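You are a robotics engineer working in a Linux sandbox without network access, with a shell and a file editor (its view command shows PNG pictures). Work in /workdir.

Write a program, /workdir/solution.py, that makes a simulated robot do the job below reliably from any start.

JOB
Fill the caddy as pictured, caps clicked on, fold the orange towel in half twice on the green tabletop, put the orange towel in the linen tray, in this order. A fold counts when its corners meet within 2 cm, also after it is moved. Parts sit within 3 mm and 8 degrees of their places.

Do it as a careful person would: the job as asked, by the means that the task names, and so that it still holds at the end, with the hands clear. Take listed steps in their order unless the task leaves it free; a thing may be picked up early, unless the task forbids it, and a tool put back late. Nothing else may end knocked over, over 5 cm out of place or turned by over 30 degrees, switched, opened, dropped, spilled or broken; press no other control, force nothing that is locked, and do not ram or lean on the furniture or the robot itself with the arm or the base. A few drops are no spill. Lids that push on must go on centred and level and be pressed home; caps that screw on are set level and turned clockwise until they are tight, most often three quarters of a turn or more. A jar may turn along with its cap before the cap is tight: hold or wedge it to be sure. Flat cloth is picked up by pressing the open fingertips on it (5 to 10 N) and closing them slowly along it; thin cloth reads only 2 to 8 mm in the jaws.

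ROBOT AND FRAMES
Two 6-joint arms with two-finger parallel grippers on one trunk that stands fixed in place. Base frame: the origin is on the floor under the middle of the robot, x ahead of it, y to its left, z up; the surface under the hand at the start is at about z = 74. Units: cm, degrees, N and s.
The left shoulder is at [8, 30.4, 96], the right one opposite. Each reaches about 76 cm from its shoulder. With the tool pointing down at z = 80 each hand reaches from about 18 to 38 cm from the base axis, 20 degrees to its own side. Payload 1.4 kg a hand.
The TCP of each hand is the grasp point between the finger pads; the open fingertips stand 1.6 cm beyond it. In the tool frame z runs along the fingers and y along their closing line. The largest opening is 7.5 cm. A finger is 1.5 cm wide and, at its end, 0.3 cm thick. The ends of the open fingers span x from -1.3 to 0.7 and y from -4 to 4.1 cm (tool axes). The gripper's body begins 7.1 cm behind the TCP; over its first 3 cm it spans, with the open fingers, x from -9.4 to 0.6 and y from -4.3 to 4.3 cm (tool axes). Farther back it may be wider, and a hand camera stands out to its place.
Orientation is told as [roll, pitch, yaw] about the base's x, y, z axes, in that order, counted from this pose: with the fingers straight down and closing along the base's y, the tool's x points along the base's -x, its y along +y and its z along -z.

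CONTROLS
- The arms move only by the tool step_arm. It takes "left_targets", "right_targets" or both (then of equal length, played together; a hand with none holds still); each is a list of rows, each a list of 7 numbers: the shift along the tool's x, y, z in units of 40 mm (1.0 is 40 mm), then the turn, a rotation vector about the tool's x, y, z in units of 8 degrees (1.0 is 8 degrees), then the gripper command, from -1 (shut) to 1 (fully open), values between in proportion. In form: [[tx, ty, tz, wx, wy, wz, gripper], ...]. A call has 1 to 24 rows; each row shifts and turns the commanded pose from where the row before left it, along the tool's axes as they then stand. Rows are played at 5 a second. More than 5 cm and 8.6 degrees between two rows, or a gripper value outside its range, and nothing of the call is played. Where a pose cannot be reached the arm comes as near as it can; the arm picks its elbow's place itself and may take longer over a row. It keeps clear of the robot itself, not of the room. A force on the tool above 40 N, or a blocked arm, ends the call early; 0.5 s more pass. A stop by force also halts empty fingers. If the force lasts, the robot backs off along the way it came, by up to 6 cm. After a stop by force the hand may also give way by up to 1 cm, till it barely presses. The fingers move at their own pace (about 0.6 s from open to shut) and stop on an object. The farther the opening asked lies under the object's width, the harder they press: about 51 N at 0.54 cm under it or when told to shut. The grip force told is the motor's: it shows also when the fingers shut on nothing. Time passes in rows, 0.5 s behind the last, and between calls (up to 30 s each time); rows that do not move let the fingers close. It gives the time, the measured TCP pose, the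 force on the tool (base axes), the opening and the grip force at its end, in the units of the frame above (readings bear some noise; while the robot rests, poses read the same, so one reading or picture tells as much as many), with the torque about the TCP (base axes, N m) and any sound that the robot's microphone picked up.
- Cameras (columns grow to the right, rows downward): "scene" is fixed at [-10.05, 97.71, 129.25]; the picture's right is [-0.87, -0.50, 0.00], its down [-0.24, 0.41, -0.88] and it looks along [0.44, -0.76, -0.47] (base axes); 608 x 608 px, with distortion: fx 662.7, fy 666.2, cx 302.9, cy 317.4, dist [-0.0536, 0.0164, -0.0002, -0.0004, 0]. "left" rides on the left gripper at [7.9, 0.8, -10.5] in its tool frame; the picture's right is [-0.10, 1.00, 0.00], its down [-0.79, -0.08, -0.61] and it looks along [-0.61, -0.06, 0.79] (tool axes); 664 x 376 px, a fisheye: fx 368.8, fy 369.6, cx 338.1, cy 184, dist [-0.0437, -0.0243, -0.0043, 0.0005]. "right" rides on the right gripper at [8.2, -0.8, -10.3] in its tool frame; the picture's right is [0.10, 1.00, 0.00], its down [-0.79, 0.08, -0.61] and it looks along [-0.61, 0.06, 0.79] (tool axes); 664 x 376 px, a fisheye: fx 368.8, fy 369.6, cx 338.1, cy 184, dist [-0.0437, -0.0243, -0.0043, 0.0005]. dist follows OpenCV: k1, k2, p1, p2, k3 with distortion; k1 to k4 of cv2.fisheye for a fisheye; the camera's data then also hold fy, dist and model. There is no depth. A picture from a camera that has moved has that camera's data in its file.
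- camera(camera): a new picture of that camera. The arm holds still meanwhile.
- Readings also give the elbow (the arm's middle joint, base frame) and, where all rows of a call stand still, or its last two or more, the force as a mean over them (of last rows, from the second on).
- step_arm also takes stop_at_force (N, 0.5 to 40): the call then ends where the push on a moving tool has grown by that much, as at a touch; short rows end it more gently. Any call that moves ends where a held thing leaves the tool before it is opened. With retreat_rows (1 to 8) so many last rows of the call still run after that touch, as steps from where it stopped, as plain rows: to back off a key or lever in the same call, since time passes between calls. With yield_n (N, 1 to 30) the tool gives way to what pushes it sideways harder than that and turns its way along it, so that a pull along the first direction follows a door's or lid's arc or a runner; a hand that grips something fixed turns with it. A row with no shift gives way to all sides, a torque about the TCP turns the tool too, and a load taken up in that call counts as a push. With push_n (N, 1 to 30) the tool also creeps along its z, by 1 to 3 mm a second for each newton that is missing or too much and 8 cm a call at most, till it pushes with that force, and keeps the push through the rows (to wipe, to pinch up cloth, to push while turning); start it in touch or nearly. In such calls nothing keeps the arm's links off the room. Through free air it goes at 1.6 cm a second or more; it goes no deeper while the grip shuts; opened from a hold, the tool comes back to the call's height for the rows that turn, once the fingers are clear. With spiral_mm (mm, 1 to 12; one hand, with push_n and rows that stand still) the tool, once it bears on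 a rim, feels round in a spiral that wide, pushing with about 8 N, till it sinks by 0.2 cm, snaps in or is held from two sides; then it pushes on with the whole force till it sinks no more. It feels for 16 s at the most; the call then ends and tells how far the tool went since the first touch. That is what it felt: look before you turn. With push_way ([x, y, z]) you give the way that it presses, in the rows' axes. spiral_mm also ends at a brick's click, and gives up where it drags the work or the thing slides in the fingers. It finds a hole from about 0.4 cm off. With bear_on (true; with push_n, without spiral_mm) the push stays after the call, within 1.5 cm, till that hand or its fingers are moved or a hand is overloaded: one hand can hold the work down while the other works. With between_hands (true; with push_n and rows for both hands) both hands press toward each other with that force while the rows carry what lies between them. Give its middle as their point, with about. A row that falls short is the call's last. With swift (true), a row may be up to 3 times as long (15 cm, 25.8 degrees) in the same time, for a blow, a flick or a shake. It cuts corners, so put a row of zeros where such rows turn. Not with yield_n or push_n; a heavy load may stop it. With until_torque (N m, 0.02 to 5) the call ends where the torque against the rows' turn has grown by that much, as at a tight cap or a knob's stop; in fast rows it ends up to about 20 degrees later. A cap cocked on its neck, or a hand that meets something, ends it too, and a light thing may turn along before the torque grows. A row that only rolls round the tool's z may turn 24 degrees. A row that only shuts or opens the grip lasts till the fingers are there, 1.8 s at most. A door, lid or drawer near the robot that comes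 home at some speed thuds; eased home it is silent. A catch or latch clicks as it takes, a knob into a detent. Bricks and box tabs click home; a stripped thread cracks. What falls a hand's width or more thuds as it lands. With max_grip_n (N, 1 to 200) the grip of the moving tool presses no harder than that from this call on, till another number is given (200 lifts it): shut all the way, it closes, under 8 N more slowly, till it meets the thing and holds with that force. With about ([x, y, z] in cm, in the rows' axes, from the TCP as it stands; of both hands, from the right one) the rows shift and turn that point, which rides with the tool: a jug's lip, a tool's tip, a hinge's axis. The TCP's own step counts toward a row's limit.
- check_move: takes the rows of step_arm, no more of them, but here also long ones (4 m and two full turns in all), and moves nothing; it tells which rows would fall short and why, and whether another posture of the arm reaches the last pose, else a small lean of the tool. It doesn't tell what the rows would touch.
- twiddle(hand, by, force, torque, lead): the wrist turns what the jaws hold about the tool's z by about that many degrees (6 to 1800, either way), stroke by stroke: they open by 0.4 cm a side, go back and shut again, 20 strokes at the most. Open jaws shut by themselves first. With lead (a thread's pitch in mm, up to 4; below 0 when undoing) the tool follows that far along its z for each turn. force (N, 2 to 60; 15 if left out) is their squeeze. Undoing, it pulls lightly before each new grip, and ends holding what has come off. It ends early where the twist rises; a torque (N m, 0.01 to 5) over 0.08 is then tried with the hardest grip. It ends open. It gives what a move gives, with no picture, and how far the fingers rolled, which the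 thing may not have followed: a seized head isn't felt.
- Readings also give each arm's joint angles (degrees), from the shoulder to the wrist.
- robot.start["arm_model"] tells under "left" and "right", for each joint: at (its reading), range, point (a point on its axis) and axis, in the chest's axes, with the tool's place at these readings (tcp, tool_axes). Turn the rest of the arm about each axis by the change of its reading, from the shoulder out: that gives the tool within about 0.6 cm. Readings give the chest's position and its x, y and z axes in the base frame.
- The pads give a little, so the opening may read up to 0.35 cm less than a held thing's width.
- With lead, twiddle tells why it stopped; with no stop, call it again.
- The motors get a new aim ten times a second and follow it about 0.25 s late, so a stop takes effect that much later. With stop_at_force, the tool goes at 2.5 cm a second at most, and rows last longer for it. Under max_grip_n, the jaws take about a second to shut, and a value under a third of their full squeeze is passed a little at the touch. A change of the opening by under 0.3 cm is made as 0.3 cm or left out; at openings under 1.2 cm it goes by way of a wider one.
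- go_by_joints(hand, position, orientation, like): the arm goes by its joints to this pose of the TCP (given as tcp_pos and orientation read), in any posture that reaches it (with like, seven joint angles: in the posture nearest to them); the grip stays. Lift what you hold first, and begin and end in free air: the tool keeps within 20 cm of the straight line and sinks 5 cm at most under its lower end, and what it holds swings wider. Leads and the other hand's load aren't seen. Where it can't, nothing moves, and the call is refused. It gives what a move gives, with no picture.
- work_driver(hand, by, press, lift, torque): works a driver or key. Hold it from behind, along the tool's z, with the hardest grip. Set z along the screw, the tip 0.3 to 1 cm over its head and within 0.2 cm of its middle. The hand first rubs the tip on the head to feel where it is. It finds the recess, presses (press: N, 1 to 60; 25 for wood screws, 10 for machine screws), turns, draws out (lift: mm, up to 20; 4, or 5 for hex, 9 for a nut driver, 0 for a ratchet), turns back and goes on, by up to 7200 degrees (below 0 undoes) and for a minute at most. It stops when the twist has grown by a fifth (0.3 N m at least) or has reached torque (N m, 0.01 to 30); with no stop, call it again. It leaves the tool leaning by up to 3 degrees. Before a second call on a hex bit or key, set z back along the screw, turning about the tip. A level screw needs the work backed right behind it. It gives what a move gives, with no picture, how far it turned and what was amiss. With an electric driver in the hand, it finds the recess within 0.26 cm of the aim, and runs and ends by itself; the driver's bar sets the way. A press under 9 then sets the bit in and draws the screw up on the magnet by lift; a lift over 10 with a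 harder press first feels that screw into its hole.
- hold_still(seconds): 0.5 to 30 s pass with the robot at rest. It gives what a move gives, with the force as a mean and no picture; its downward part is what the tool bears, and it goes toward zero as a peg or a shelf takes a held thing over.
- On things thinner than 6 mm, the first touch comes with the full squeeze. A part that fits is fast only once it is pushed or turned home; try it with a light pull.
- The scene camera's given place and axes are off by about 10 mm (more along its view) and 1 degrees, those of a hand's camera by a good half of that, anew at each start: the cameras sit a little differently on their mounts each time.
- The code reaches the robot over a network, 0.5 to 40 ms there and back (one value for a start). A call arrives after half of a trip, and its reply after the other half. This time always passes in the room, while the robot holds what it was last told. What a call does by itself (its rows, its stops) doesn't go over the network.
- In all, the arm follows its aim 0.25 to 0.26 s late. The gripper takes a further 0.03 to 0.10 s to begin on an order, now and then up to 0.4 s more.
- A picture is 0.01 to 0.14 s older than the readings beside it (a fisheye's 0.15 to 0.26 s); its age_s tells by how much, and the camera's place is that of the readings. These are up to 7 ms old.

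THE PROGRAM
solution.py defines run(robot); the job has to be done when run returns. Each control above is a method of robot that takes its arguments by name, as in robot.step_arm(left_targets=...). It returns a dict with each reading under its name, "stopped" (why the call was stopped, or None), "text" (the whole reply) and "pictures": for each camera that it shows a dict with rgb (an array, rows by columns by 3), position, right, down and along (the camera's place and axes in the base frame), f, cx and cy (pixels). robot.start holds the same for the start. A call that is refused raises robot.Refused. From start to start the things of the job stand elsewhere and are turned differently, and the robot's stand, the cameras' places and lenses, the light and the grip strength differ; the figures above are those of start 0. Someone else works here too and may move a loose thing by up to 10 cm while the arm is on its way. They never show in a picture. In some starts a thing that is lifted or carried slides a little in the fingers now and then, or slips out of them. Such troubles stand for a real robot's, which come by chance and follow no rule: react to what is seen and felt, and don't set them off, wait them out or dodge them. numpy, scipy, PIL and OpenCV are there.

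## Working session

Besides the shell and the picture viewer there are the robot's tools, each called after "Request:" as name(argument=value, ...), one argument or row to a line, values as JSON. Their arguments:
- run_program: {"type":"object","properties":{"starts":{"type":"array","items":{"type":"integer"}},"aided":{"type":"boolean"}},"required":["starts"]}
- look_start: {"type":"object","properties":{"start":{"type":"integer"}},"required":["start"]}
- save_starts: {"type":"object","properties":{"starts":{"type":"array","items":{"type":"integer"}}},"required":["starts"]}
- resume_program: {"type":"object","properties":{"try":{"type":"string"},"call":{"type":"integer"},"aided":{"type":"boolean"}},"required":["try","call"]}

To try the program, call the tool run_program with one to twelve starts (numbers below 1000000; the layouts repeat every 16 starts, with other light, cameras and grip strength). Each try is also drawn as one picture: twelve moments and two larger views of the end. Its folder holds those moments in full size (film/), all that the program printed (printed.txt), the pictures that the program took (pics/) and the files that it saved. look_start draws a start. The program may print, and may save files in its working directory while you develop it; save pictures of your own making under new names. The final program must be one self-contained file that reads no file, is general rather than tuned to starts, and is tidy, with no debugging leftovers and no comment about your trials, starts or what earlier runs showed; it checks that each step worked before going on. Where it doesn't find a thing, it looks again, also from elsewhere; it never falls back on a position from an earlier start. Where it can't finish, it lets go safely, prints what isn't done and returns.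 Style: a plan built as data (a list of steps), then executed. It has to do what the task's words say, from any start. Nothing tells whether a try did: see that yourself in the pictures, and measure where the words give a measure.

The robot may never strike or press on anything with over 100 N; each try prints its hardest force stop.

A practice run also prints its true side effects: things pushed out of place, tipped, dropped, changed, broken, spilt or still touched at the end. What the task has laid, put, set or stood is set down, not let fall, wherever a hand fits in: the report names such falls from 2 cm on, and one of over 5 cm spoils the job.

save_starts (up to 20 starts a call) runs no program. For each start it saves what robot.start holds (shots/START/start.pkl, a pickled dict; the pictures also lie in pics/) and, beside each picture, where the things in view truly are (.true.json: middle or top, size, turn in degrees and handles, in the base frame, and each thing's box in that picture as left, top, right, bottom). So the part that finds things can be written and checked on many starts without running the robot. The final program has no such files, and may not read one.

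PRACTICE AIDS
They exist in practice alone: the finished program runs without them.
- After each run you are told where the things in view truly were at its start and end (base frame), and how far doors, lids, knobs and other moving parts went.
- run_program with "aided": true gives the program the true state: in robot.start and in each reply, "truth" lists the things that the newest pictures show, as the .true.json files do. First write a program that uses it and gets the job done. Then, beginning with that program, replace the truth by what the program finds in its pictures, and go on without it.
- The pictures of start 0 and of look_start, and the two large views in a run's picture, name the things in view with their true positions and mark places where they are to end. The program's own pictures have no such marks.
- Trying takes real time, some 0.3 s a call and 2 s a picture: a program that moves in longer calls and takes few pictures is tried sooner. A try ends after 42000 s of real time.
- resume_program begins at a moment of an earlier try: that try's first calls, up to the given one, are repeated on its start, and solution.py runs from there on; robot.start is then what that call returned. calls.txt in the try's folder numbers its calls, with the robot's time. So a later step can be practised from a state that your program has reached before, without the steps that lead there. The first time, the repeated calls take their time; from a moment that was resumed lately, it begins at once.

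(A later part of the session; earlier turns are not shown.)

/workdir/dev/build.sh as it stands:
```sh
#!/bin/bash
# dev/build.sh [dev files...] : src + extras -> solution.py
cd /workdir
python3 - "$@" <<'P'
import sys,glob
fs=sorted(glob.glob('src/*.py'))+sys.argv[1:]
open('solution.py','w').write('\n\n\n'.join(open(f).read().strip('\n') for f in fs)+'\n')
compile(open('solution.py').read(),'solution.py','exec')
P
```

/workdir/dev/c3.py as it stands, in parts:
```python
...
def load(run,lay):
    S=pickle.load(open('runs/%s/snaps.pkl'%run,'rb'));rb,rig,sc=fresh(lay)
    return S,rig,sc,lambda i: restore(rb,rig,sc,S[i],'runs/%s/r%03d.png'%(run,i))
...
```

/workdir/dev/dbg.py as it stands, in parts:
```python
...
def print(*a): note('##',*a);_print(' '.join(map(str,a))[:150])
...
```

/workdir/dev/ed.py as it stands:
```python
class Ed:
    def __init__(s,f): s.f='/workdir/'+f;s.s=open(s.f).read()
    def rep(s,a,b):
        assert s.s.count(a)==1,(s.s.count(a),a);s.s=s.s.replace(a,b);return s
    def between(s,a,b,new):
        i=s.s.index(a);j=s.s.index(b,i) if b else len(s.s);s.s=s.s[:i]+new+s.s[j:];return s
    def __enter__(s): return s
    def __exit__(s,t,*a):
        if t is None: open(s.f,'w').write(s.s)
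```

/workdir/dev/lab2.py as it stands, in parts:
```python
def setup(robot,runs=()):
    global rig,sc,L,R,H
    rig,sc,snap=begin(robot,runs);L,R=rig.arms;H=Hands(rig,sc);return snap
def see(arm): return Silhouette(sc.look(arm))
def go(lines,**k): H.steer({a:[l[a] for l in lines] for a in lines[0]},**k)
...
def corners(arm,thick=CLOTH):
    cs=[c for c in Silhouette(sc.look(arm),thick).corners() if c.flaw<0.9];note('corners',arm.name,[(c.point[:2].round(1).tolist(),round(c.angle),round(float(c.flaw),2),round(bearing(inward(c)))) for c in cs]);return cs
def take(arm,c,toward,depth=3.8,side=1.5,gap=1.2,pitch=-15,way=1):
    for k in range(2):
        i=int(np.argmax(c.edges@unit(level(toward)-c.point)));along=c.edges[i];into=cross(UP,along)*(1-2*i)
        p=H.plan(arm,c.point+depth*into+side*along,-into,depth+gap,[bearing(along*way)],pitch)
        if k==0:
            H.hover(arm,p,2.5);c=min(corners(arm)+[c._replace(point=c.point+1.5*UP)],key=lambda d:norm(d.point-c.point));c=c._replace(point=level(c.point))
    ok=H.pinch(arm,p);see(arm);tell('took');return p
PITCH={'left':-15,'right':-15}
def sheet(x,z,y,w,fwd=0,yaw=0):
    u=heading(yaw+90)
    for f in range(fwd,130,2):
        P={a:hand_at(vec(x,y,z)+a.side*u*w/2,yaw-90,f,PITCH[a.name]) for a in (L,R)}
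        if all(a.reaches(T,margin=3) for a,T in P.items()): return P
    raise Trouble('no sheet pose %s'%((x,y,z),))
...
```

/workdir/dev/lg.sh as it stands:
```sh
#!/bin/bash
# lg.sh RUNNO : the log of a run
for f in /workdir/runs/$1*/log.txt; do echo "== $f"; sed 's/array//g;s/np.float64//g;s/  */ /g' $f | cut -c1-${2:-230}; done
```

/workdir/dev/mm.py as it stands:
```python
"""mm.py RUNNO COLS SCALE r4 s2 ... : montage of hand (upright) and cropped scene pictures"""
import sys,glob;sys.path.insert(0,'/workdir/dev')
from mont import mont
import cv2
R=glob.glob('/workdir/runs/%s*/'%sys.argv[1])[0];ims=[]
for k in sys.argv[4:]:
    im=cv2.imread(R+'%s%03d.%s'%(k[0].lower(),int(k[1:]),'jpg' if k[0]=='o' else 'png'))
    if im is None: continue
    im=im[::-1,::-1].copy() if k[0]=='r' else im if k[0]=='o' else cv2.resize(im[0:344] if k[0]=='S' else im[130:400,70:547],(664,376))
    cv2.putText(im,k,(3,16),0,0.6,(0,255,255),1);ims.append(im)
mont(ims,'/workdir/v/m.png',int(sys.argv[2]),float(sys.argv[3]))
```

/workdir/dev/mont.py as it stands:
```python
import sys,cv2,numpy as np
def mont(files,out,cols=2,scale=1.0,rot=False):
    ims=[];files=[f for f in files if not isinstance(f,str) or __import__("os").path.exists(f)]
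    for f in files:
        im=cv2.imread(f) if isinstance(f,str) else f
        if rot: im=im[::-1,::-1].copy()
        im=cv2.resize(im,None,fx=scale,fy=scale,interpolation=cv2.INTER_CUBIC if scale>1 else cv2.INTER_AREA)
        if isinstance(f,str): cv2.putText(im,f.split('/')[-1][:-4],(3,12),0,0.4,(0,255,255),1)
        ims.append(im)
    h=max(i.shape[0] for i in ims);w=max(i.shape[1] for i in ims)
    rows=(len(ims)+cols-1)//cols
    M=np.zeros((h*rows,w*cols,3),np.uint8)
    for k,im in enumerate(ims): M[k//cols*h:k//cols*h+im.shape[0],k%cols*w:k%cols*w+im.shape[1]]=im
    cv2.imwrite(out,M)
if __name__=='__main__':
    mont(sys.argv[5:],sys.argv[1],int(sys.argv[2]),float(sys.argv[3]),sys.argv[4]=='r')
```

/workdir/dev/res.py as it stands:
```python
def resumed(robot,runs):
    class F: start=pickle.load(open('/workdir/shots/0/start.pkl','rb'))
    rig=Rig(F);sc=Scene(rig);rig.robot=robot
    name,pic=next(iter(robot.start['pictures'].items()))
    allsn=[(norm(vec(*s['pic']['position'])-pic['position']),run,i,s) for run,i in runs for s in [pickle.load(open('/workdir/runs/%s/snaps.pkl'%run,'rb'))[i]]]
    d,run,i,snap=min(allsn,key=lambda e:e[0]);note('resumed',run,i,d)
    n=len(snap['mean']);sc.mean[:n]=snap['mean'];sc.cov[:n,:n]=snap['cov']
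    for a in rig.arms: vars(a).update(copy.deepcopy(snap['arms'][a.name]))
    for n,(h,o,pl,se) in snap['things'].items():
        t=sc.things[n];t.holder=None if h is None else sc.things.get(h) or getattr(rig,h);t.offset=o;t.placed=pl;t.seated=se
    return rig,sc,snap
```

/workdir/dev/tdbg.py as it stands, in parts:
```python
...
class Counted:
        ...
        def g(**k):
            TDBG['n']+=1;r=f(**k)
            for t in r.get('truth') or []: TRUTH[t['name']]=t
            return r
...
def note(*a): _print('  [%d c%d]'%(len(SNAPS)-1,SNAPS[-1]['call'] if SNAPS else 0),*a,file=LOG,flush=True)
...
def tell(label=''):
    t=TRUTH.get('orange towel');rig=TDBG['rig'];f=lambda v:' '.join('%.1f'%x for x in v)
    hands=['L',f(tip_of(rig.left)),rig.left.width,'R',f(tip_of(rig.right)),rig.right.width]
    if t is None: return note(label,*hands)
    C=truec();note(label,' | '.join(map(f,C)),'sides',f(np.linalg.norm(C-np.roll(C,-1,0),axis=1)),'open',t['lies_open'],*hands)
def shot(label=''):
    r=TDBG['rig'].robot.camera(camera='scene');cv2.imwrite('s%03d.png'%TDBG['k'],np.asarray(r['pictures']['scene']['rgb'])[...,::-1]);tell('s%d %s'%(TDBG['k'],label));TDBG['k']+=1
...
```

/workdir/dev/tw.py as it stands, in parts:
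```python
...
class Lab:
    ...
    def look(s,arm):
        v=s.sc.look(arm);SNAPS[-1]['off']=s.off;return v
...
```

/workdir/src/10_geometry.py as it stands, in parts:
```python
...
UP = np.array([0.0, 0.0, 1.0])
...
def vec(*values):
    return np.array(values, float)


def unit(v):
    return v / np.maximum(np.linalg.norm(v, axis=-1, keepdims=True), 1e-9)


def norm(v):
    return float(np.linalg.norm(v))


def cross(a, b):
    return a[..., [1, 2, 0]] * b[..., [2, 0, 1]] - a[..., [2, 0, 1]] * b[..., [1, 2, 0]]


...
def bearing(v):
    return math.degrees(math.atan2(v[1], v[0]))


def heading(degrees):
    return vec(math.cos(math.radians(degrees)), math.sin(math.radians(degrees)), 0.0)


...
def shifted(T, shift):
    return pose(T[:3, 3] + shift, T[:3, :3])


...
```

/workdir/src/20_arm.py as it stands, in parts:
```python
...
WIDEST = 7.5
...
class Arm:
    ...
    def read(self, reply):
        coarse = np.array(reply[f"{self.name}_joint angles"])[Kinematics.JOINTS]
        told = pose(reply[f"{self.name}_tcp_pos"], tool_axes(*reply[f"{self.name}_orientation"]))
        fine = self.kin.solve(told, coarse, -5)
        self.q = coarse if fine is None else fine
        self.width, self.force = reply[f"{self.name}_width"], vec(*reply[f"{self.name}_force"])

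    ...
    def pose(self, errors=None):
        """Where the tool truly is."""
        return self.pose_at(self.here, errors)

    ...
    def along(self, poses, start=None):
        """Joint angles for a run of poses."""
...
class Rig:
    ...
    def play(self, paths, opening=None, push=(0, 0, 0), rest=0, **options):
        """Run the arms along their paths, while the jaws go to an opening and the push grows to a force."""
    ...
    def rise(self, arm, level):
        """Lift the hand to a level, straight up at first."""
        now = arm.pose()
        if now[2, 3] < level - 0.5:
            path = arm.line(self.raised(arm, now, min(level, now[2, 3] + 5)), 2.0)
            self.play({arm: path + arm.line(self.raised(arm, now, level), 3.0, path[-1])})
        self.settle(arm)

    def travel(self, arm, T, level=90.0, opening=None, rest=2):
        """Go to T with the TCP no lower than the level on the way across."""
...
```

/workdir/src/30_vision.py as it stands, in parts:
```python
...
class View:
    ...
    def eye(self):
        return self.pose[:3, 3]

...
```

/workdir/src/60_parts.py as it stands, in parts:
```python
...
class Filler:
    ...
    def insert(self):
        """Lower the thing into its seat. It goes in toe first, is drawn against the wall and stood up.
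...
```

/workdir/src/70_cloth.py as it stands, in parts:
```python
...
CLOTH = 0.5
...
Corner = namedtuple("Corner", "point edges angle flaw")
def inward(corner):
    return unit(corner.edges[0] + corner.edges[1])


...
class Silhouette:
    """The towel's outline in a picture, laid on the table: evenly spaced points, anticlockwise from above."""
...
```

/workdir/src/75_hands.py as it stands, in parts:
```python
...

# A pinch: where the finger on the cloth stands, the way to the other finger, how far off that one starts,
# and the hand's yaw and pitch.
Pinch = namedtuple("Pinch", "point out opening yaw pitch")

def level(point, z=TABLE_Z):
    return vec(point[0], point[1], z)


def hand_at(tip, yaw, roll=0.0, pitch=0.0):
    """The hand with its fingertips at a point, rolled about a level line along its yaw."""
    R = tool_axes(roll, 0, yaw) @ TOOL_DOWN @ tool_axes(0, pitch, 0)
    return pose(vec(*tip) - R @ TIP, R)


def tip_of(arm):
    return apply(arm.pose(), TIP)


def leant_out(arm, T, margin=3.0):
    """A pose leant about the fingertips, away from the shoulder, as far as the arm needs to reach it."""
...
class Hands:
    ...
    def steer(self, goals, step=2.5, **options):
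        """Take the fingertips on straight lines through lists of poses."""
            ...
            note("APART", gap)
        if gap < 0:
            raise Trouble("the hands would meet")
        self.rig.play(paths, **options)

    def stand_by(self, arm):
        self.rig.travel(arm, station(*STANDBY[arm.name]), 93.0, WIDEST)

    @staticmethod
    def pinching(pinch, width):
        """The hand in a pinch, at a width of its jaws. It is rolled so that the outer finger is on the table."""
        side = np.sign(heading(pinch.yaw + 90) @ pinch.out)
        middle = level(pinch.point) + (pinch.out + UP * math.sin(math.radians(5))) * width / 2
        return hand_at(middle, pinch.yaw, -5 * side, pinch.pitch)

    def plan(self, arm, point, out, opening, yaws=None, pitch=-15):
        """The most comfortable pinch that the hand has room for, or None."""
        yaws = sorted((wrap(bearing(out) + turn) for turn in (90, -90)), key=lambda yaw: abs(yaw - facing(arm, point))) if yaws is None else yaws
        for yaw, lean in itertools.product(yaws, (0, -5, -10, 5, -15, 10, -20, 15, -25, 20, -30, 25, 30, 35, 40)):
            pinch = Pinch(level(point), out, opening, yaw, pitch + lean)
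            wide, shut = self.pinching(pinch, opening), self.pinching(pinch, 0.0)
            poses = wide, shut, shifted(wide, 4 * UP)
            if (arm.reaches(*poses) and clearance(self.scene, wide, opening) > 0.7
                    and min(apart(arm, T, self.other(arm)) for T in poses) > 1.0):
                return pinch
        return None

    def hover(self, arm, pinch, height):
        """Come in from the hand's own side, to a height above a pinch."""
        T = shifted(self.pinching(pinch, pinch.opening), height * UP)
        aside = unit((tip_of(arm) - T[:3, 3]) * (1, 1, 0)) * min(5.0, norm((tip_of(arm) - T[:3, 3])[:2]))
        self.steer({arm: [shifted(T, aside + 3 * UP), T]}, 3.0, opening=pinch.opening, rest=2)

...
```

```bash
cd /workdir && dev/lg.sh 038 400; python3 dev/mm.py 038 3 0.8 s0 r0 r1 s1 r2 r3 s2 r4 r5 s3 r6 r7 s4 r8 r9
```

```text
== /workdir/runs/038_start5/log.txt
 [-1 c0] resumed 037_start5 1 0.014142135623734417
 [-1 c0] s0 44.5 10.4 90.4 | 29.4 8.1 74.5 | 31.6 -21.4 74.7 | 47.8 -17.3 91.3 sides 22.0 29.6 23.6 27.9 open 0.51 L 45.7 7.5 90.5 0.49 R 47.3 -18.4 90.2 0.46
 [0 c105] corners left [([30.1, 6.8], 94, 0.26, -43), ([30.5, -24.2], 74, 0.76, 52)]
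 [1 c106] corners right [([30.8, -23.2], 84, 0.41, 46)]
 [1 c106] s1 35.4 9.3 82.0 | 29.4 8.1 74.5 | 31.6 -21.4 74.7 | 39.0 -18.6 83.0 sides 9.7 29.6 11.5 28.1 open 0.5 L 36.8 6.7 82.0 0.49 R 38.5 -19.1 82.1 0.46
 [2 c109] corners left [([55.5, 7.6], 88, 0.24, -137), ([30.5, 6.7], 94, 0.25, -43)]
 [3 c110] corners right [([30.9, -23.1], 84, 0.3, 49), ([54.4, -23.1], 78, 0.75, 130)]
 [3 c110] s2 32.2 8.9 76.4 | 29.4 8.1 74.4 | 31.3 -21.4 74.7 | 35.8 -19.0 76.9 sides 3.5 29.6 5.6 28.1 open 0.5 L 33.6 6.3 76.5 0.49 R 35.3 -19.4 76.0 0.46
 [4 c113] corners left [([30.7, 6.5], 97, 0.33, -42)]
 [5 c114] corners right [([30.7, -23.1], 81, 0.33, 50), ([55.4, -23.8], 77, 0.78, 127)]
 [5 c114] s3 open 28.4 9.6 75.5 | 29.4 8.1 74.3 | 31.3 -21.4 74.7 | 29.5 -18.3 76.8 sides 2.2 29.6 4.2 28.0 open 0.52 L 30.1 7.5 76.0 5.02 R 32.5 -20.5 76.1 5.02
 [7 c118] s4 up 28.4 9.6 75.5 | 29.4 8.1 74.3 | 31.3 -21.4 74.7 | 29.6 -19.0 74.3 sides 2.2 29.6 3.0 28.7 open 0.52 L 30.6 7.0 85.8 5.02 R 32.8 -19.7 86.3 5.02
 [8 c121] corners left [([55.1, 7.0], 102, 0.5, -141), ([31.3, -23.0], 112, 0.86, 68)]
 [9 c122] corners right [([53.9, -22.6], 79, 0.61, 131)]
 [9 c122] {'name': 'orange towel', 'centre': [41.4, -5.1, 74.7], 'corners': [[28.4, 9.6, 75.5], [31.3, -21.4, 74.7], [54.1, -19.7, 75.1], [52.9, 9.9, 75.8]], 'top_z': 76.2, 'own_corners': [[28.4, 9.6, 75.5], [29.4, 8.1, 74.3], [31.3, -21.4, 74.7], [29.6, -19.0, 74.3]], 'lies_open': 0.52}
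```

View /workdir/v/m.png

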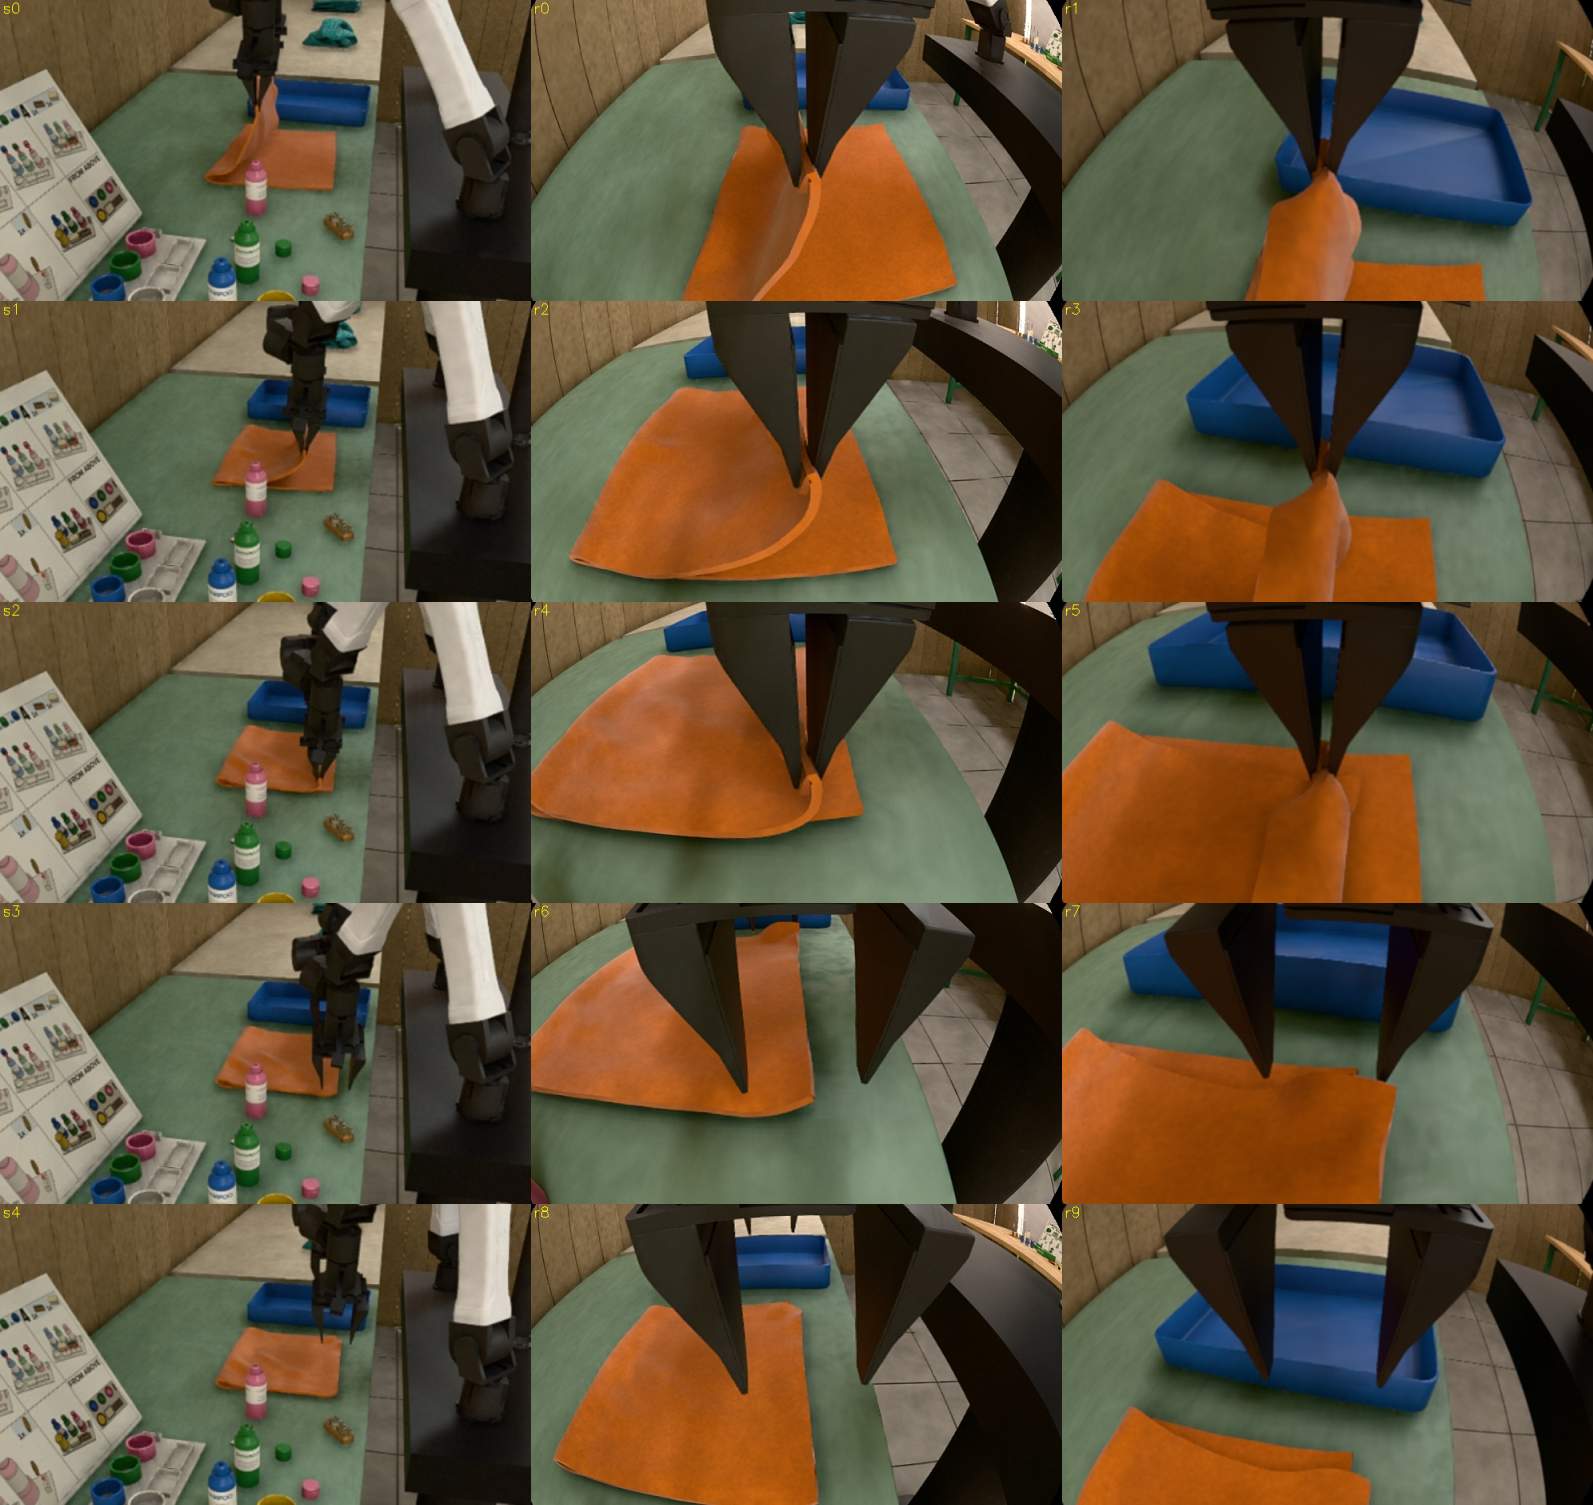

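```bash
cd /workdir
cat dev/c3.py; python3 - <<'EOF'
import pickle,numpy as np
L=pickle.load(open('/workdir/dev/LAY.pkl','rb'))
print(type(L),type(L[0]),list(L[0])[:20])
for i in range(16):
    l=L[i];g=lambda n:np.round(l[n]['centre'][:2],0).tolist() if n in l else None
    print(i,'caddy',g('shower caddy'),'holder',g('token holder'),'tray',g('linen tray'),l.get('linen tray',{}).get('turn',l.get('linen tray',{}).get('yaw')),'towel',g('orange towel'),np.round(l['orange towel']['corners'])[:,:2].astype(int).tolist())
EOF
```

```text
exec(open('/workdir/dev/rp.py').read())
def load(run,lay):
    S=pickle.load(open('runs/%s/snaps.pkl'%run,'rb'));rb,rig,sc=fresh(lay)
    return S,rig,sc,lambda i: restore(rb,rig,sc,S[i],'runs/%s/r%03d.png'%(run,i))
if __name__=='__main__':
  S,rig,sc,go=load('015_start25',9)
  for i in range(41,50):
    a=go(i);print(i,a.q,a.aim,a.pose()[:3,3],a.kin.forward(a.aim)[:3,3],a.adrift)
  print(a.kin.limits)
  for i in range(28,35):
    a=go(i);print(i,a.errors,sc.caddy.spot)
  S,rig,sc,go=load('015_start32',0)
  for i in list(range(57,69))+list(range(74,82)):
    a=go(i);n='soap' if i<70 else 'brush';t=sc.things[n];tr={x['name']:x for x in S[i]['truth']}
    C=inverse(sc.caddy.pose());x=tr.get(NAMES[n]);c=tr.get(NAMES['caddy'])
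    print(i,'est',(C@t.pose())[:3,3],Rotation.from_matrix((C@t.pose())[:3,:3]).as_euler('xyz',True),'tool',tool_angles((C@a.pose())[:3,:3]),'true',x and c and (np.array(x['centre'])-c['centre'],x['yaw'],x.get('tilt'),c['yaw']))
<class 'list'> <class 'dict'> ['tray', 'holder', 'caddy', 'front', 'towel']Traceback (most recent call last):
  File "<stdin>", line 6, in <module>
KeyError: 'orange towel'
```

```bash
cd /workdir && cat dev/rp.py dev/lay.py | head -70; python3 - <<'EOF'
import pickle,numpy as np
np.set_printoptions(precision=1,suppress=True,linewidth=200)
L=pickle.load(open('/workdir/dev/LAY.pkl','rb'))
for i in range(16):
    print(i,{k:np.round(np.array(v,float),0).astype(int).tolist() for k,v in L[i].items()})
EOF
```

```text
exec(open('/workdir/dev/vt.py').read())
import json,os
NAMES={'caddy':'shower caddy','blue bottle':'shampoo bottle','green bottle':'shower gel bottle','pink bottle':'conditioner bottle','mug':'tooth mug','blue cap':'blue bottle cap','green cap':'green bottle cap','pink cap':'pink bottle cap','soap':'guest soap','brush':'small nail brush','coin holder':'token holder','coin':'shower coin'}
def note(*a): print(' ',*a)
class Fake:
    def __init__(s,start): s.start=start
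    def camera(s,camera): return {'pictures':{camera:s.p}}
def loadpic(f):
    p=json.load(open(f[:-4]+'.json'));p['rgb']=cv2.imread(f)[...,::-1];return p
def fresh(layout):
    start=pickle.load(open('/workdir/shots/%d/start.pkl'%layout,'rb'));rb=Fake(start);rig=Rig(rb);return rb,rig,Scene(rig)
def feed(rb,rig,f,width=7.5):
    arm=rig.left if 'left' in f else rig.right
    p=loadpic(f);T=camera_pose(p)@inverse(arm.mount)
    turn=-bearing(T[:3,3]-arm.kin.points[0]);q=arm.kin.solve(T,vec(turn,20,85,65,90,wrap(turn+bearing(-T[:3,0]))),-5)
    arm.travelled=norm(q-arm.q);arm.way=np.sign(q-arm.q).astype(int);arm.q=q;arm.width=width;rb.p=p;return arm
def pics(run,cam='left'): return sorted(glob.glob('/workdir/runs/%s/pics/*_%s.png'%(run,cam)))[1:]
def restore(rb,rig,sc,snap,f):
    n=len(snap['mean']);sc.mean[:n]=snap['mean'];sc.cov[:n,:n]=snap['cov']
    for a in rig.arms: vars(a).update(copy.deepcopy(snap['arms'][a.name]))
    for n,(h,o,pl,*se) in snap['things'].items():
        t=sc.things[n];t.holder=None if h is None else sc.things.get(h) or getattr(rig,h);t.offset=o;t.placed=pl;t.seated=se[0] if se else h in('caddy',)
    rb.p=dict(snap['pic'],rgb=cv2.imread(f)[...,::-1]);return getattr(rig,snap['arm'])
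import json,numpy as np,cv2
def layout(k):
    T={}
    for c in ('scene','right','left'):
        for t in json.load(open(f'/workdir/shots/{k}/pics/000_{c}.true.json'))['things']: T[t['name']]=t
    return T
def boxpts(c,size,yaw):
    a=np.radians(yaw);R=np.array([[np.cos(a),-np.sin(a)],[np.sin(a),np.cos(a)]])
    return np.array(c[:2])+np.array([(-1,-1),(1,-1),(1,1),(-1,1)])*np.array(size[:2])/2@R.T
if __name__=='__main__':
  ims=[]
  for k in range(16):
    T=layout(k);S=3.2;im=np.full((int(85*S),int(125*S),3),255,np.uint8)
    px=lambda p: np.rint(np.c_[(50-np.atleast_2d(p)[:,1])*S,(90-np.atleast_2d(p)[:,0])*S]).astype(np.int32)
    tb=T.get('green tabletop');cad=T.get('shower caddy')
    cc=cad['centre'][:2] if cad else (np.array(tb['top'][:2])+(-2,37.5))
    cv2.fillPoly(im,[px(boxpts(np.array(cc)+(2,-37.5),(132,68),90))],(200,230,200))
    cv2.fillPoly(im,[px(boxpts(cc,(21.6,12.4),90))],(150,150,150))
    lf=T.get('leaflet')
    cv2.fillPoly(im,[px(boxpts(np.array(cc)+(20,-2) if not lf else lf['centre'],(44,20),lf['yaw'] if lf else 90))],(220,220,255) if lf else (235,235,235))
    cv2.fillPoly(im,[px(boxpts((0,0),(31,90),0))],(60,60,60))
    for n,col in (('linen tray',(255,120,0)),('token holder',(0,0,0))):
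        if n in T: cv2.fillPoly(im,[px(boxpts(T[n]['centre'],T[n]['size'],T[n]['yaw']))],col)
    t=T['orange towel'];cv2.polylines(im,[px(np.array(t['own_corners']))],True,(0,120,255),2)
    for y in (30.4,-30.4): cv2.circle(im,tuple(px([8,y])[0]),int(54*S),(0,0,255),1)
    cv2.rectangle(im,tuple(px([87,-25])[0]),tuple(px([88,-70])[0]),(0,0,0),-1)
    cv2.putText(im,str(k),(3,15),0,0.6,(0,0,0),2);ims.append(cv2.copyMakeBorder(im,1,1,1,1,0))
    if lf: print(k,lf,cc)
  cv2.imwrite('/workdir/v/m.png',np.vstack([np.hstack(ims[i:i+4]) for i in range(0,16,4)]))
0 {'tray': [37, -36, -8], 'holder': [28, 24], 'caddy': [45, 36], 'front': 13, 'towel': [40, -12]}
1 {'tray': [41, -39, -18], 'holder': [33, 28], 'caddy': [50, 36], 'front': 18, 'towel': [41, -12]}
2 {'tray': [50, -45, 6], 'holder': [46, 12], 'caddy': [50, 26], 'front': 18, 'towel': [43, -16]}
3 {'tray': [37, -48, -2], 'holder': [31, 18], 'caddy': [50, 26], 'front': 18, 'towel': [49, -19]}
4 {'tray': [51, -46, 19], 'holder': [51, 10], 'caddy': [55, 32], 'front': 23, 'towel': [44, -6]}
5 {'tray': [40, -38, -2], 'holder': [43, 29], 'caddy': [55, 42], 'front': 23, 'towel': [50, -6]}
6 {'tray': [42, -57, 13], 'holder': [27, 7], 'caddy': [50, 22], 'front': 18, 'towel': [49, -18]}
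7 {'tray': [48, -46, 1], 'holder': [51, 6], 'caddy': [60, 26], 'front': 28, 'towel': [55, -14]}
8 {'tray': [49, -40, -6], 'holder': [43, 13], 'caddy': [55, 32], 'front': 23, 'towel': [51, -11]}
9 {'tray': [54, -44, 13], 'holder': [42, 10], 'caddy': [60, 32], 'front': 28, 'towel': [53, -15]}
10 {'tray': [56, -46, 9], 'holder': [34, 15], 'caddy': [60, 36], 'front': 28, 'towel': [48, -10]}
11 {'tray': [52, -50, -11], 'holder': [53, 10], 'caddy': [60, 32], 'front': 28, 'towel': [47, -17]}
12 {'tray': [46, -58, 19], 'holder': [47, 2], 'caddy': [50, 22], 'front': 18, 'towel': [40, -24]}
13 {'tray': [43, -33, -2], 'holder': [38, 25], 'caddy': [55, 36], 'front': 23, 'towel': [50, -11]}
14 {'tray': [42, -44, 24], 'holder': [28, 15], 'caddy': [45, 36], 'front': 13, 'towel': [46, -6]}
15 {'tray': [50, -52, -10], 'holder': [38, 20], 'caddy': [50, 32], 'front': 18, 'towel': [44, -14]}
```

```bash
cd /workdir && python3 - <<'EOF'
import sys;sys.path.insert(0,'dev')
from ed import Ed
with Ed('src/75_hands.py') as e:
    e.rep('''# A pinch: where the finger on the cloth stands, the way to the other finger, how far off that one starts,
# and the hand's yaw and pitch.
Pinch = namedtuple("Pinch", "point out opening yaw pitch")''','''# A pinch: where the finger on the cloth stands, the way to the other finger, how far off that one starts,
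# the hand's yaw and pitch, and the number of layers to take.
Pinch = namedtuple("Pinch", "point out opening yaw pitch layers")''')
    e.between('''        side = np.sign(heading(pinch.yaw + 90) @ pinch.out)''','''    def plan(''','''        side = np.sign(heading(pinch.yaw + 90) @ pinch.out)
        slope = 0.44 * pinch.layers / max(width, 5.0 if pinch.layers == 1 else 2.8)
        middle = pinch.point + (pinch.out * math.sqrt(1 - slope ** 2) + UP * slope) * width / 2
        return hand_at(middle, pinch.yaw, -side * math.degrees(math.asin(slope)), pinch.pitch)

''')
    e.rep('yaws=None, pitch=-15):','yaws=None, pitch=-15, layers=1):')
    e.rep('yaw, pitch + lean)','yaw, pitch + lean, layers)')
    e.rep('''    @staticmethod
    def holds(''','''    def let_go(self, pinches):
        """Open as the pinches were shut, so that the inner fingers stay put and the edges fall flat. Then rise."""
        widths = np.linspace(0, 6.0, 9)[1:]
        self.rig.play({arm: arm.along([leant_out(arm, self.pinching(pinch, width), 0.5) for width in widths])
                       for arm, pinch in pinches.items()}, widths[-1], rest=4)
        self.steer({arm: [shifted(arm.pose(), 3 * UP)] for arm in pinches}, 1.0, opening=WIDEST, rest=2)

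    @staticmethod
    def holds(''')
EOF
sed -n '/def pinching/,/def hover/p' src/75_hands.py
cat > dev/e22.py <<'EOF'
def near(arm,p,thick=CLOTH):
    cs=Silhouette(sc.look(arm),thick).corners();c=min(cs,key=lambda c:norm((c.point-p)[:2]))
    note('corner',arm.name,c.point[:2],round(c.angle),round(float(c.flaw),2),round(bearing(inward(c))),'tip',tip_of(arm));return c
def body(robot):
    setup(robot,['037_start5']);PITCH['right']=-12;y=-9;w=26.5;x0=30
    go([sheet(x0+24,95,y,w),sheet(x0+16,90.5,y,w)],step=1.5,rest=2)
    def tails(B): return {a:near(a,B[a]).point for a in (L,R)}
    B=tails({a:vec(x0,y+15*a.side,74) for a in (L,R)})
    def pinches(B,d,z,side=1.5):
        u=unit(B[L]-B[R]);f=cross(u,UP)
        return {a:Pinch(B[a]+d*f-a.side*side*u+z*UP,-f,5.0,bearing(f)-90,PITCH[a.name],1) for a in (L,R)}
    def at(B,d,z,side=1.5): return {a:H.pinching(p,0) for a,p in pinches(B,d,z,side).items()}
    s=(norm(B[L]-B[R])-w)/2
    go([at(B,5,8,s)],step=1.5,rest=2);B=tails(B)
    go([at(B,0.5,1.2,s)],step=1,rest=2);H.let_go(pinches(B,0.5,1.2,s));shot('overhang')
    A={a:near(a,B[a]-(4,0,0)).point for a in (L,R)}
    P=pinches(A,3.8,0)
    for a in (L,R):
        H.steer({a:[shifted(H.pinching(P[a],5),2.5*UP)]},opening=5,rest=1);H.pinch(a,P[a]);see(a);tell()
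    go([at(B,6,10),at(B,16,17),at(B,24,22)],step=1.5,rest=2);shot('up')
    go([at(B,16,16.5),at(B,8,8)],step=1.5,rest=2);B=tails(B);tell()
    go([at(B,4.5,3)],step=1,rest=2);B=tails(B);tell()
    go([at(B,3.8,1.2)],step=0.7,rest=2);shot();H.let_go(pinches(B,3.8,1.2));shot('folded');tails(B)
EOF
dev/build.sh dev/dbg.py dev/res.py dev/tdbg.py dev/lab2.py dev/e22.py
```

```text
    def pinching(pinch, width):
        """The hand in a pinch, at a width of its jaws. It is rolled so that the outer finger is on the table."""
        side = np.sign(heading(pinch.yaw + 90) @ pinch.out)
        slope = 0.44 * pinch.layers / max(width, 5.0 if pinch.layers == 1 else 2.8)
        middle = pinch.point + (pinch.out * math.sqrt(1 - slope ** 2) + UP * slope) * width / 2
        return hand_at(middle, pinch.yaw, -side * math.degrees(math.asin(slope)), pinch.pitch)

    def plan(self, arm, point, out, opening, yaws=None, pitch=-15, layers=1):
        """The most comfortable pinch that the hand has room for, or None."""
        yaws = sorted((wrap(bearing(out) + turn) for turn in (90, -90)), key=lambda yaw: abs(yaw - facing(arm, point))) if yaws is None else yaws
        for yaw, lean in itertools.product(yaws, (0, -5, -10, 5, -15, 10, -20, 15, -25, 20, -30, 25, 30, 35, 40)):
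            pinch = Pinch(level(point), out, opening, yaw, pitch + lean, layers)
            wide, shut = self.pinching(pinch, opening), self.pinching(pinch, 0.0)
            poses = wide, shut, shifted(wide, 4 * UP)
            if (arm.reaches(*poses) and clearance(self.scene, wide, opening) > 0.7
                    and min(apart(arm, T, self.other(arm)) for T in poses) > 1.0):
                return pinch
        return None

    def hover(self, arm, pinch, height):
```

Request:
resume_program(
  try="037_start5",
  call=102,
  aided=true,
)

```text
start 5: the program ran to its end; ended at 185 s after 3 calls; force stops 0; side effects: kit towel is still touched; picture: runs/039_start5/film.png
truly, at the start (base frame, cm): shampoo bottle middle [40.8, 48.7, 79.1], turned -102.0 degrees; shower gel bottle middle [39.7, 38.6, 79.1], turned -61.0 degrees; conditioner bottle middle [42.8, 18.5, 79.1], turned 176.0 degrees; tooth mug middle [32.6, 51.9, 77.5], turned 15.0 degrees; guest soap middle [33.6, 62.7, 75.1], turned -150.0 degrees; small nail brush middle [26.9, 22.4, 75.2], turned -50.0 degrees; shower coin middle [42.4, 28.9, 75.8], turned -113.0 degrees; blue bottle cap middle [49.3, 56.6, 75.0], turned 50.0 degrees; green bottle cap middle [35.4, 31.1, 75.0], turned 165.0 degrees; pink bottle cap middle [29.6, 39.9, 75.0], turned 172.0 degrees; orange towel middle [50.1, -6.4, 76.1], its own corners [[49.3, -0.8, 74.2], [58.5, -14.3, 74.3], [51.1, -19.2, 75.3], [43.6, 4.9, 74.3]], 26% lying open; green tabletop top [57.0, 4.0, 74.0], turned 90.0 degrees; kit basket top [39.9, -37.8, 74.4], turned -92.0 degrees; token holder middle [42.6, 28.8, 74.7], turned -113.0 degrees; linen tray middle [39.9, -37.8, 76.2], turned -92.0 degrees
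truly, at the end (base frame, cm): shampoo bottle middle [40.8, 48.7, 79.1], turned -102.0 degrees; shower gel bottle middle [39.7, 38.6, 79.1], turned -61.0 degrees; conditioner bottle middle [42.8, 18.5, 79.1], turned 176.0 degrees; tooth mug middle [32.6, 51.9, 77.5], turned 15.0 degrees; guest soap middle [33.6, 62.7, 75.1], turned -150.0 degrees; small nail brush middle [26.9, 22.4, 75.2], turned -50.0 degrees; blue bottle cap middle [49.3, 56.6, 75.0], turned 50.0 degrees; green bottle cap middle [35.4, 31.1, 75.0], turned 165.0 degrees; pink bottle cap middle [29.6, 39.9, 75.0], turned 172.0 degrees; orange towel middle [44.9, -6.2, 78.1], its own corners [[45.2, 6.8, 90.0], [29.4, 8.1, 74.5], [31.6, -21.4, 74.7], [46.5, -21.1, 91.2]], 51% lying open; green tabletop top [57.0, 4.0, 74.0], turned 90.0 degrees; kit basket top [39.9, -37.8, 74.4], turned -92.0 degrees; linen tray middle [39.9, -37.8, 76.2], turned -92.0 degrees; shower caddy middle [55.0, 41.5, 75.7], turned -90.0 degrees
TROUBLE the hands would meet
```

```bash
cd /workdir && dev/lg.sh 039 400
```

```text
== /workdir/runs/039_start5/log.txt
 [-1 c0] resumed 037_start5 1 0.009999999999999787
 [0 c104] corner left [ 30.34 -24.1 ] 74 0.87 50 tip [45.96 4.19 90.22]
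 [1 c105] corner right [ 55.69 -23.29] 95 0.54 141 tip [ 45.9 -22.14 90.15]
 [1 c105] APART -0.49396797205520215
 [1 c105] ## TROUBLE the hands would meet
 [1 c105] steer:1778 < go:1940 < body:1983 < run:1964
```

```bash
cd /workdir && python3 - <<'EOF'
import sys;sys.path.insert(0,'dev')
from ed import Ed
with Ed('dev/e22.py') as e:
    e.rep("c=min(cs,key=lambda c:norm((c.point-p)[:2]))","c=min(cs+[Corner(p+5*UP,np.eye(3)[:2],0,9)],key=lambda c:norm(c.point-p)+2*min(c.flaw,1));c=c._replace(point=level(c.point))")
    e.rep("sheet(x0+16,90.5,y,w)],","sheet(x0+16,90.5,y+1,w),sheet(x0+9,83,y+2,w)],")
EOF
dev/build.sh dev/dbg.py dev/res.py dev/tdbg.py dev/lab2.py dev/e22.py
```

```text
(no output)
```

Request:
resume_program(
  try="037_start5",
  call=102,
  aided=true,
)

```text
start 5: the program ran to its end; ended at 231 s after 39 calls; force stops 0; side effects: none; picture: runs/040_start5/film.png
truly, at the start (base frame, cm): shampoo bottle middle [40.8, 48.7, 79.1], turned -102.0 degrees; shower gel bottle middle [39.7, 38.6, 79.1], turned -61.0 degrees; conditioner bottle middle [42.8, 18.5, 79.1], turned 176.0 degrees; tooth mug middle [32.6, 51.9, 77.5], turned 15.0 degrees; guest soap middle [33.6, 62.7, 75.1], turned -150.0 degrees; small nail brush middle [26.9, 22.4, 75.2], turned -50.0 degrees; shower coin middle [42.4, 28.9, 75.8], turned -113.0 degrees; blue bottle cap middle [49.3, 56.6, 75.0], turned 50.0 degrees; green bottle cap middle [35.4, 31.1, 75.0], turned 165.0 degrees; pink bottle cap middle [29.6, 39.9, 75.0], turned 172.0 degrees; orange towel middle [50.1, -6.4, 76.1], its own corners [[49.3, -0.8, 74.2], [58.5, -14.3, 74.3], [51.1, -19.2, 75.3], [43.6, 4.9, 74.3]], 26% lying open; green tabletop top [57.0, 4.0, 74.0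], turned 90.0 degrees; kit basket top [39.9, -37.8, 74.4], turned -92.0 degrees; token holder middle [42.6, 28.8, 74.7], turned -113.0 degrees; linen tray middle [39.9, -37.8, 76.2], turned -92.0 degrees
truly, at the end (base frame, cm): shampoo bottle middle [40.8, 48.7, 79.1], turned -102.0 degrees; shower gel bottle middle [39.7, 38.6, 79.1], turned -61.0 degrees; conditioner bottle middle [42.8, 18.5, 79.1], turned 176.0 degrees; tooth mug middle [32.6, 51.9, 77.5], turned 15.0 degrees; guest soap middle [33.6, 62.7, 75.1], turned -150.0 degrees; small nail brush middle [26.9, 22.4, 75.2], turned -50.0 degrees; blue bottle cap middle [49.3, 56.6, 75.0], turned 50.0 degrees; green bottle cap middle [35.4, 31.1, 75.0], turned 165.0 degrees; pink bottle cap middle [29.6, 39.9, 75.0], turned 172.0 degrees; orange towel middle [42.2, -5.4, 74.6], its own corners [[29.6, 8.8, 75.4], [29.0, 8.3, 74.3], [31.0, -21.3, 74.5], [31.6, -20.3, 74.9]], 51% lying open; green tabletop top [57.0, 4.0, 74.0], turned 90.0 degrees; kit basket top [39.9, -37.8, 74.4], turned -92.0 degrees; linen tray middle [39.9, -37.8, 76.2], turned -92.0 degrees; shower caddy middle [55.0, 41.5, 75.7], turned -90.0 degrees
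```

```bash
cd /workdir && dev/lg.sh 040 400
```

```text
== /workdir/runs/040_start5/log.txt
 [-1 c0] resumed 037_start5 1 0.009999999999999787
 [0 c104] corner left [30.43 6.71] 93 0.21 -43 tip [39.21 5.76 83.09]
 [1 c105] corner right [ 30.9 -23.11] 85 0.31 48 tip [ 38.94 -20.05 82.85]
 [2 c107] corner left [30.61 6.73] 94 0.22 -43 tip [35.45 4.97 82.05]
 [3 c108] corner right [ 31.02 -23.11] 85 0.3 50 tip [ 35.77 -20.81 82.22]
 [3 c108] s0 overhang 26.6 7.3 75.0 | 29.3 8.1 74.3 | 31.1 -21.6 74.4 | 28.6 -21.4 74.9 sides 2.9 29.8 2.6 28.8 open 0.53 L 27.9 5.3 78.3 7.49 R 28.2 -21.8 78.4 7.49
 [4 c113] corner left [27.57 5.41] 104 0.36 -38 tip [27.86 5.31 78.28]
 [5 c114] corner right [ 28.01 -23.27] 94 0.36 38 tip [ 28.22 -21.8 78.4 ]
 [5 c114] pinched left [31.39 3.97] -89 -15 0.38 0.38
 [6 c120] 29.9 6.5 80.1 | 29.0 8.2 74.4 | 31.0 -21.4 74.4 | 28.4 -20.9 74.8 sides 6.0 29.7 2.7 27.9 open 0.51 L 31.4 4.2 76.8 0.38 R 28.2 -21.8 78.4 7.49
 [6 c120] pinched right [ 31.79 -21.71] -89 -12 0.38 0.38
 [7 c126] 29.9 6.5 80.1 | 29.0 8.2 74.4 | 31.2 -21.3 74.7 | 32.5 -20.5 78.2 sides 6.0 29.6 3.8 27.2 open 0.48 L 31.4 4.2 76.8 0.38 R 32.2 -21.7 77.2 0.38
 [7 c126] s1 up 53.6 7.4 98.2 | 28.9 8.2 74.4 | 31.1 -21.3 74.7 | 54.9 -18.7 97.0 sides 34.3 29.6 32.7 26.2 open 0.55 L 54.3 5.5 96.0 0.38 R 54.7 -21.2 95.6 0.38
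 [8 c130] corner left [29.96 6.8 ] 90 0.16 -42 tip [38.75 5.1 81.86]
 [9 c131] corner right [ 30.46 -22.98] 84 0.31 48 tip [ 38.84 -21.41 81.8 ]
 [9 c131] 37.2 7.6 85.1 | 28.9 8.2 74.4 | 31.1 -21.3 74.7 | 39.1 -19.9 82.9 sides 13.6 29.6 11.5 27.7 open 0.52 L 38.8 5.1 81.9 0.34 R 38.8 -21.4 81.8 0.38
 [10 c133] corner left [30.15 6.56] 89 0.2 -42 tip [34.75 5.14 77.22]
 [11 c134] corner right [ 30.56 -23.02] 83 0.29 50 tip [ 34.83 -21.37 76.74]
 [11 c134] 33.1 7.6 80.4 | 28.9 8.2 74.4 | 31.1 -21.3 74.7 | 35.1 -20.0 77.7 sides 7.3 29.6 5.2 27.8 open 0.51 L 34.7 5.1 77.2 0.34 R 34.8 -21.4 76.7 0.38
 [11 c134] s2 32.4 7.4 78.7 | 28.9 8.1 74.4 | 31.1 -21.3 74.7 | 34.8 -20.1 76.3 sides 5.6 29.5 4.2 27.7 open 0.51 L 34.0 5.0 75.5 0.34 R 34.6 -21.5 75.3 0.38
 [11 c134] s3 folded 29.6 8.8 75.4 | 29.0 8.3 74.3 | 31.0 -21.3 74.5 | 31.6 -20.3 74.9 sides 1.3 29.7 1.2 29.2 open 0.51 L 30.5 5.7 78.2 7.49 R 31.8 -21.3 78.5 7.49
 [12 c140] corner left [30.18 6.67] 98 0.38 -39 tip [30.45 5.73 78.16]
 [13 c141] corner right [ 30.36 -22.61] 93 0.28 46 tip [ 31.75 -21.27 78.49]
```

```bash
cd /workdir && python3 dev/mm.py 040 4 0.6 r4 r5 r6 r7 r10 r11 r12 r13
```

```text
(no output)
```

View /workdir/v/m.png

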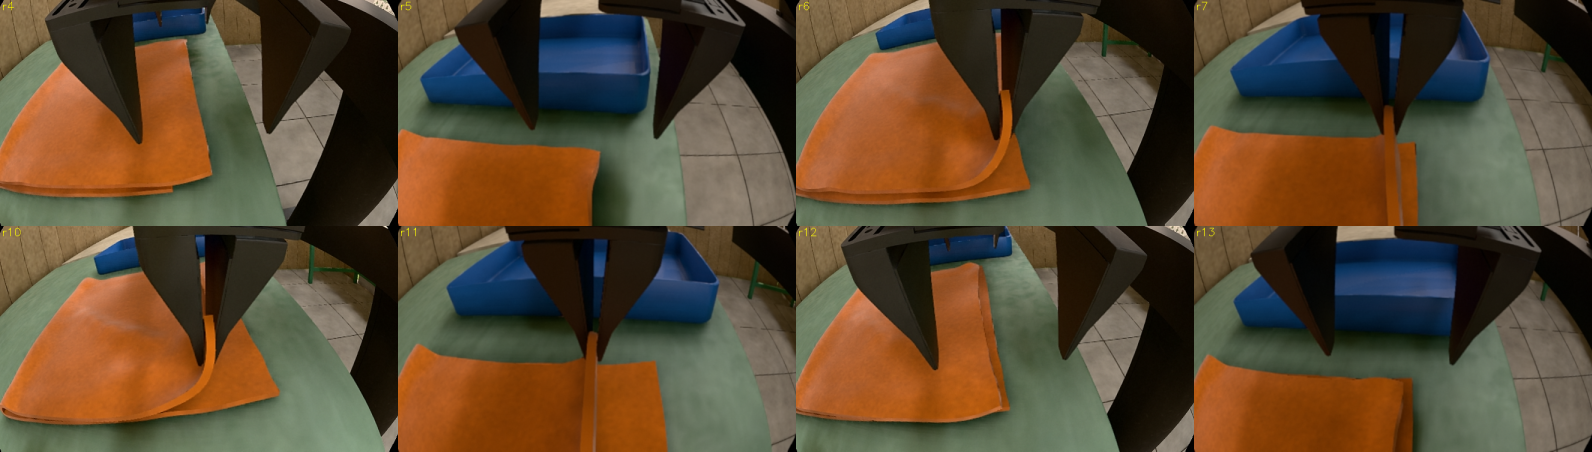

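```bash
cd /workdir
python3 - <<'EOF'
s=open('dev/e22.py').read()
open('dev/lab2.py','a').write(s[:s.index('def body')])
open('dev/e22.py','w').write(s[s.index('def body'):])
EOF
cat > dev/e23.py <<'EOF'
def body(robot):
    setup(robot,['040_start5']);ALONG=11;D=3.5
    H.steer({L:[shifted(L.pose(),(0,3,12))],R:[shifted(R.pose(),(0,0,12))]});H.stand_by(L)
    rig.travel(R,hand_at((33,-16,84),0,0,-10),88);b=near(R,vec(30,-23,74),1).point
    H.steer({R:[hand_at((33,3,84),0,0,-10)]},rest=2);a=near(R,vec(30,7,74),1).point
    u=unit(a-b);f=cross(u,UP)
    p=H.plan(R,a+ALONG*f-D*u,u,D+1.5,[bearing(f)],-15,2);H.hover(R,p,2.5);see(R);H.pinch(R,p);see(R);shot('pinched')
    q=p._replace(point=b+ALONG*f+D*u+1.6*UP,out=-u);m=(p.point+q.point)/2;r=norm(p.point-m)
    def at(t): return hand_at(m+r*(math.cos(math.radians(t))*u+0.95*math.sin(math.radians(t))*UP),p.yaw,-18*math.cos(math.radians(t)),p.pitch)
    H.steer({R:[at(t) for t in (30,50,70,90)]},1.2,rest=2);see(R);shot('top')
    H.steer({R:[at(t) for t in (110,130,150)]},1.2,rest=2);see(R);shot()
    H.steer({R:[H.pinching(q,0)]},1,rest=2);see(R);shot('down')
    H.let_go({R:q});shot('free');H.steer({R:[hand_at((33,-16,84),0,0,-10)]},rest=2);see(R)
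EOF
dev/build.sh dev/dbg.py dev/res.py dev/tdbg.py dev/lab2.py dev/e23.py
```

```text
(no output)
```

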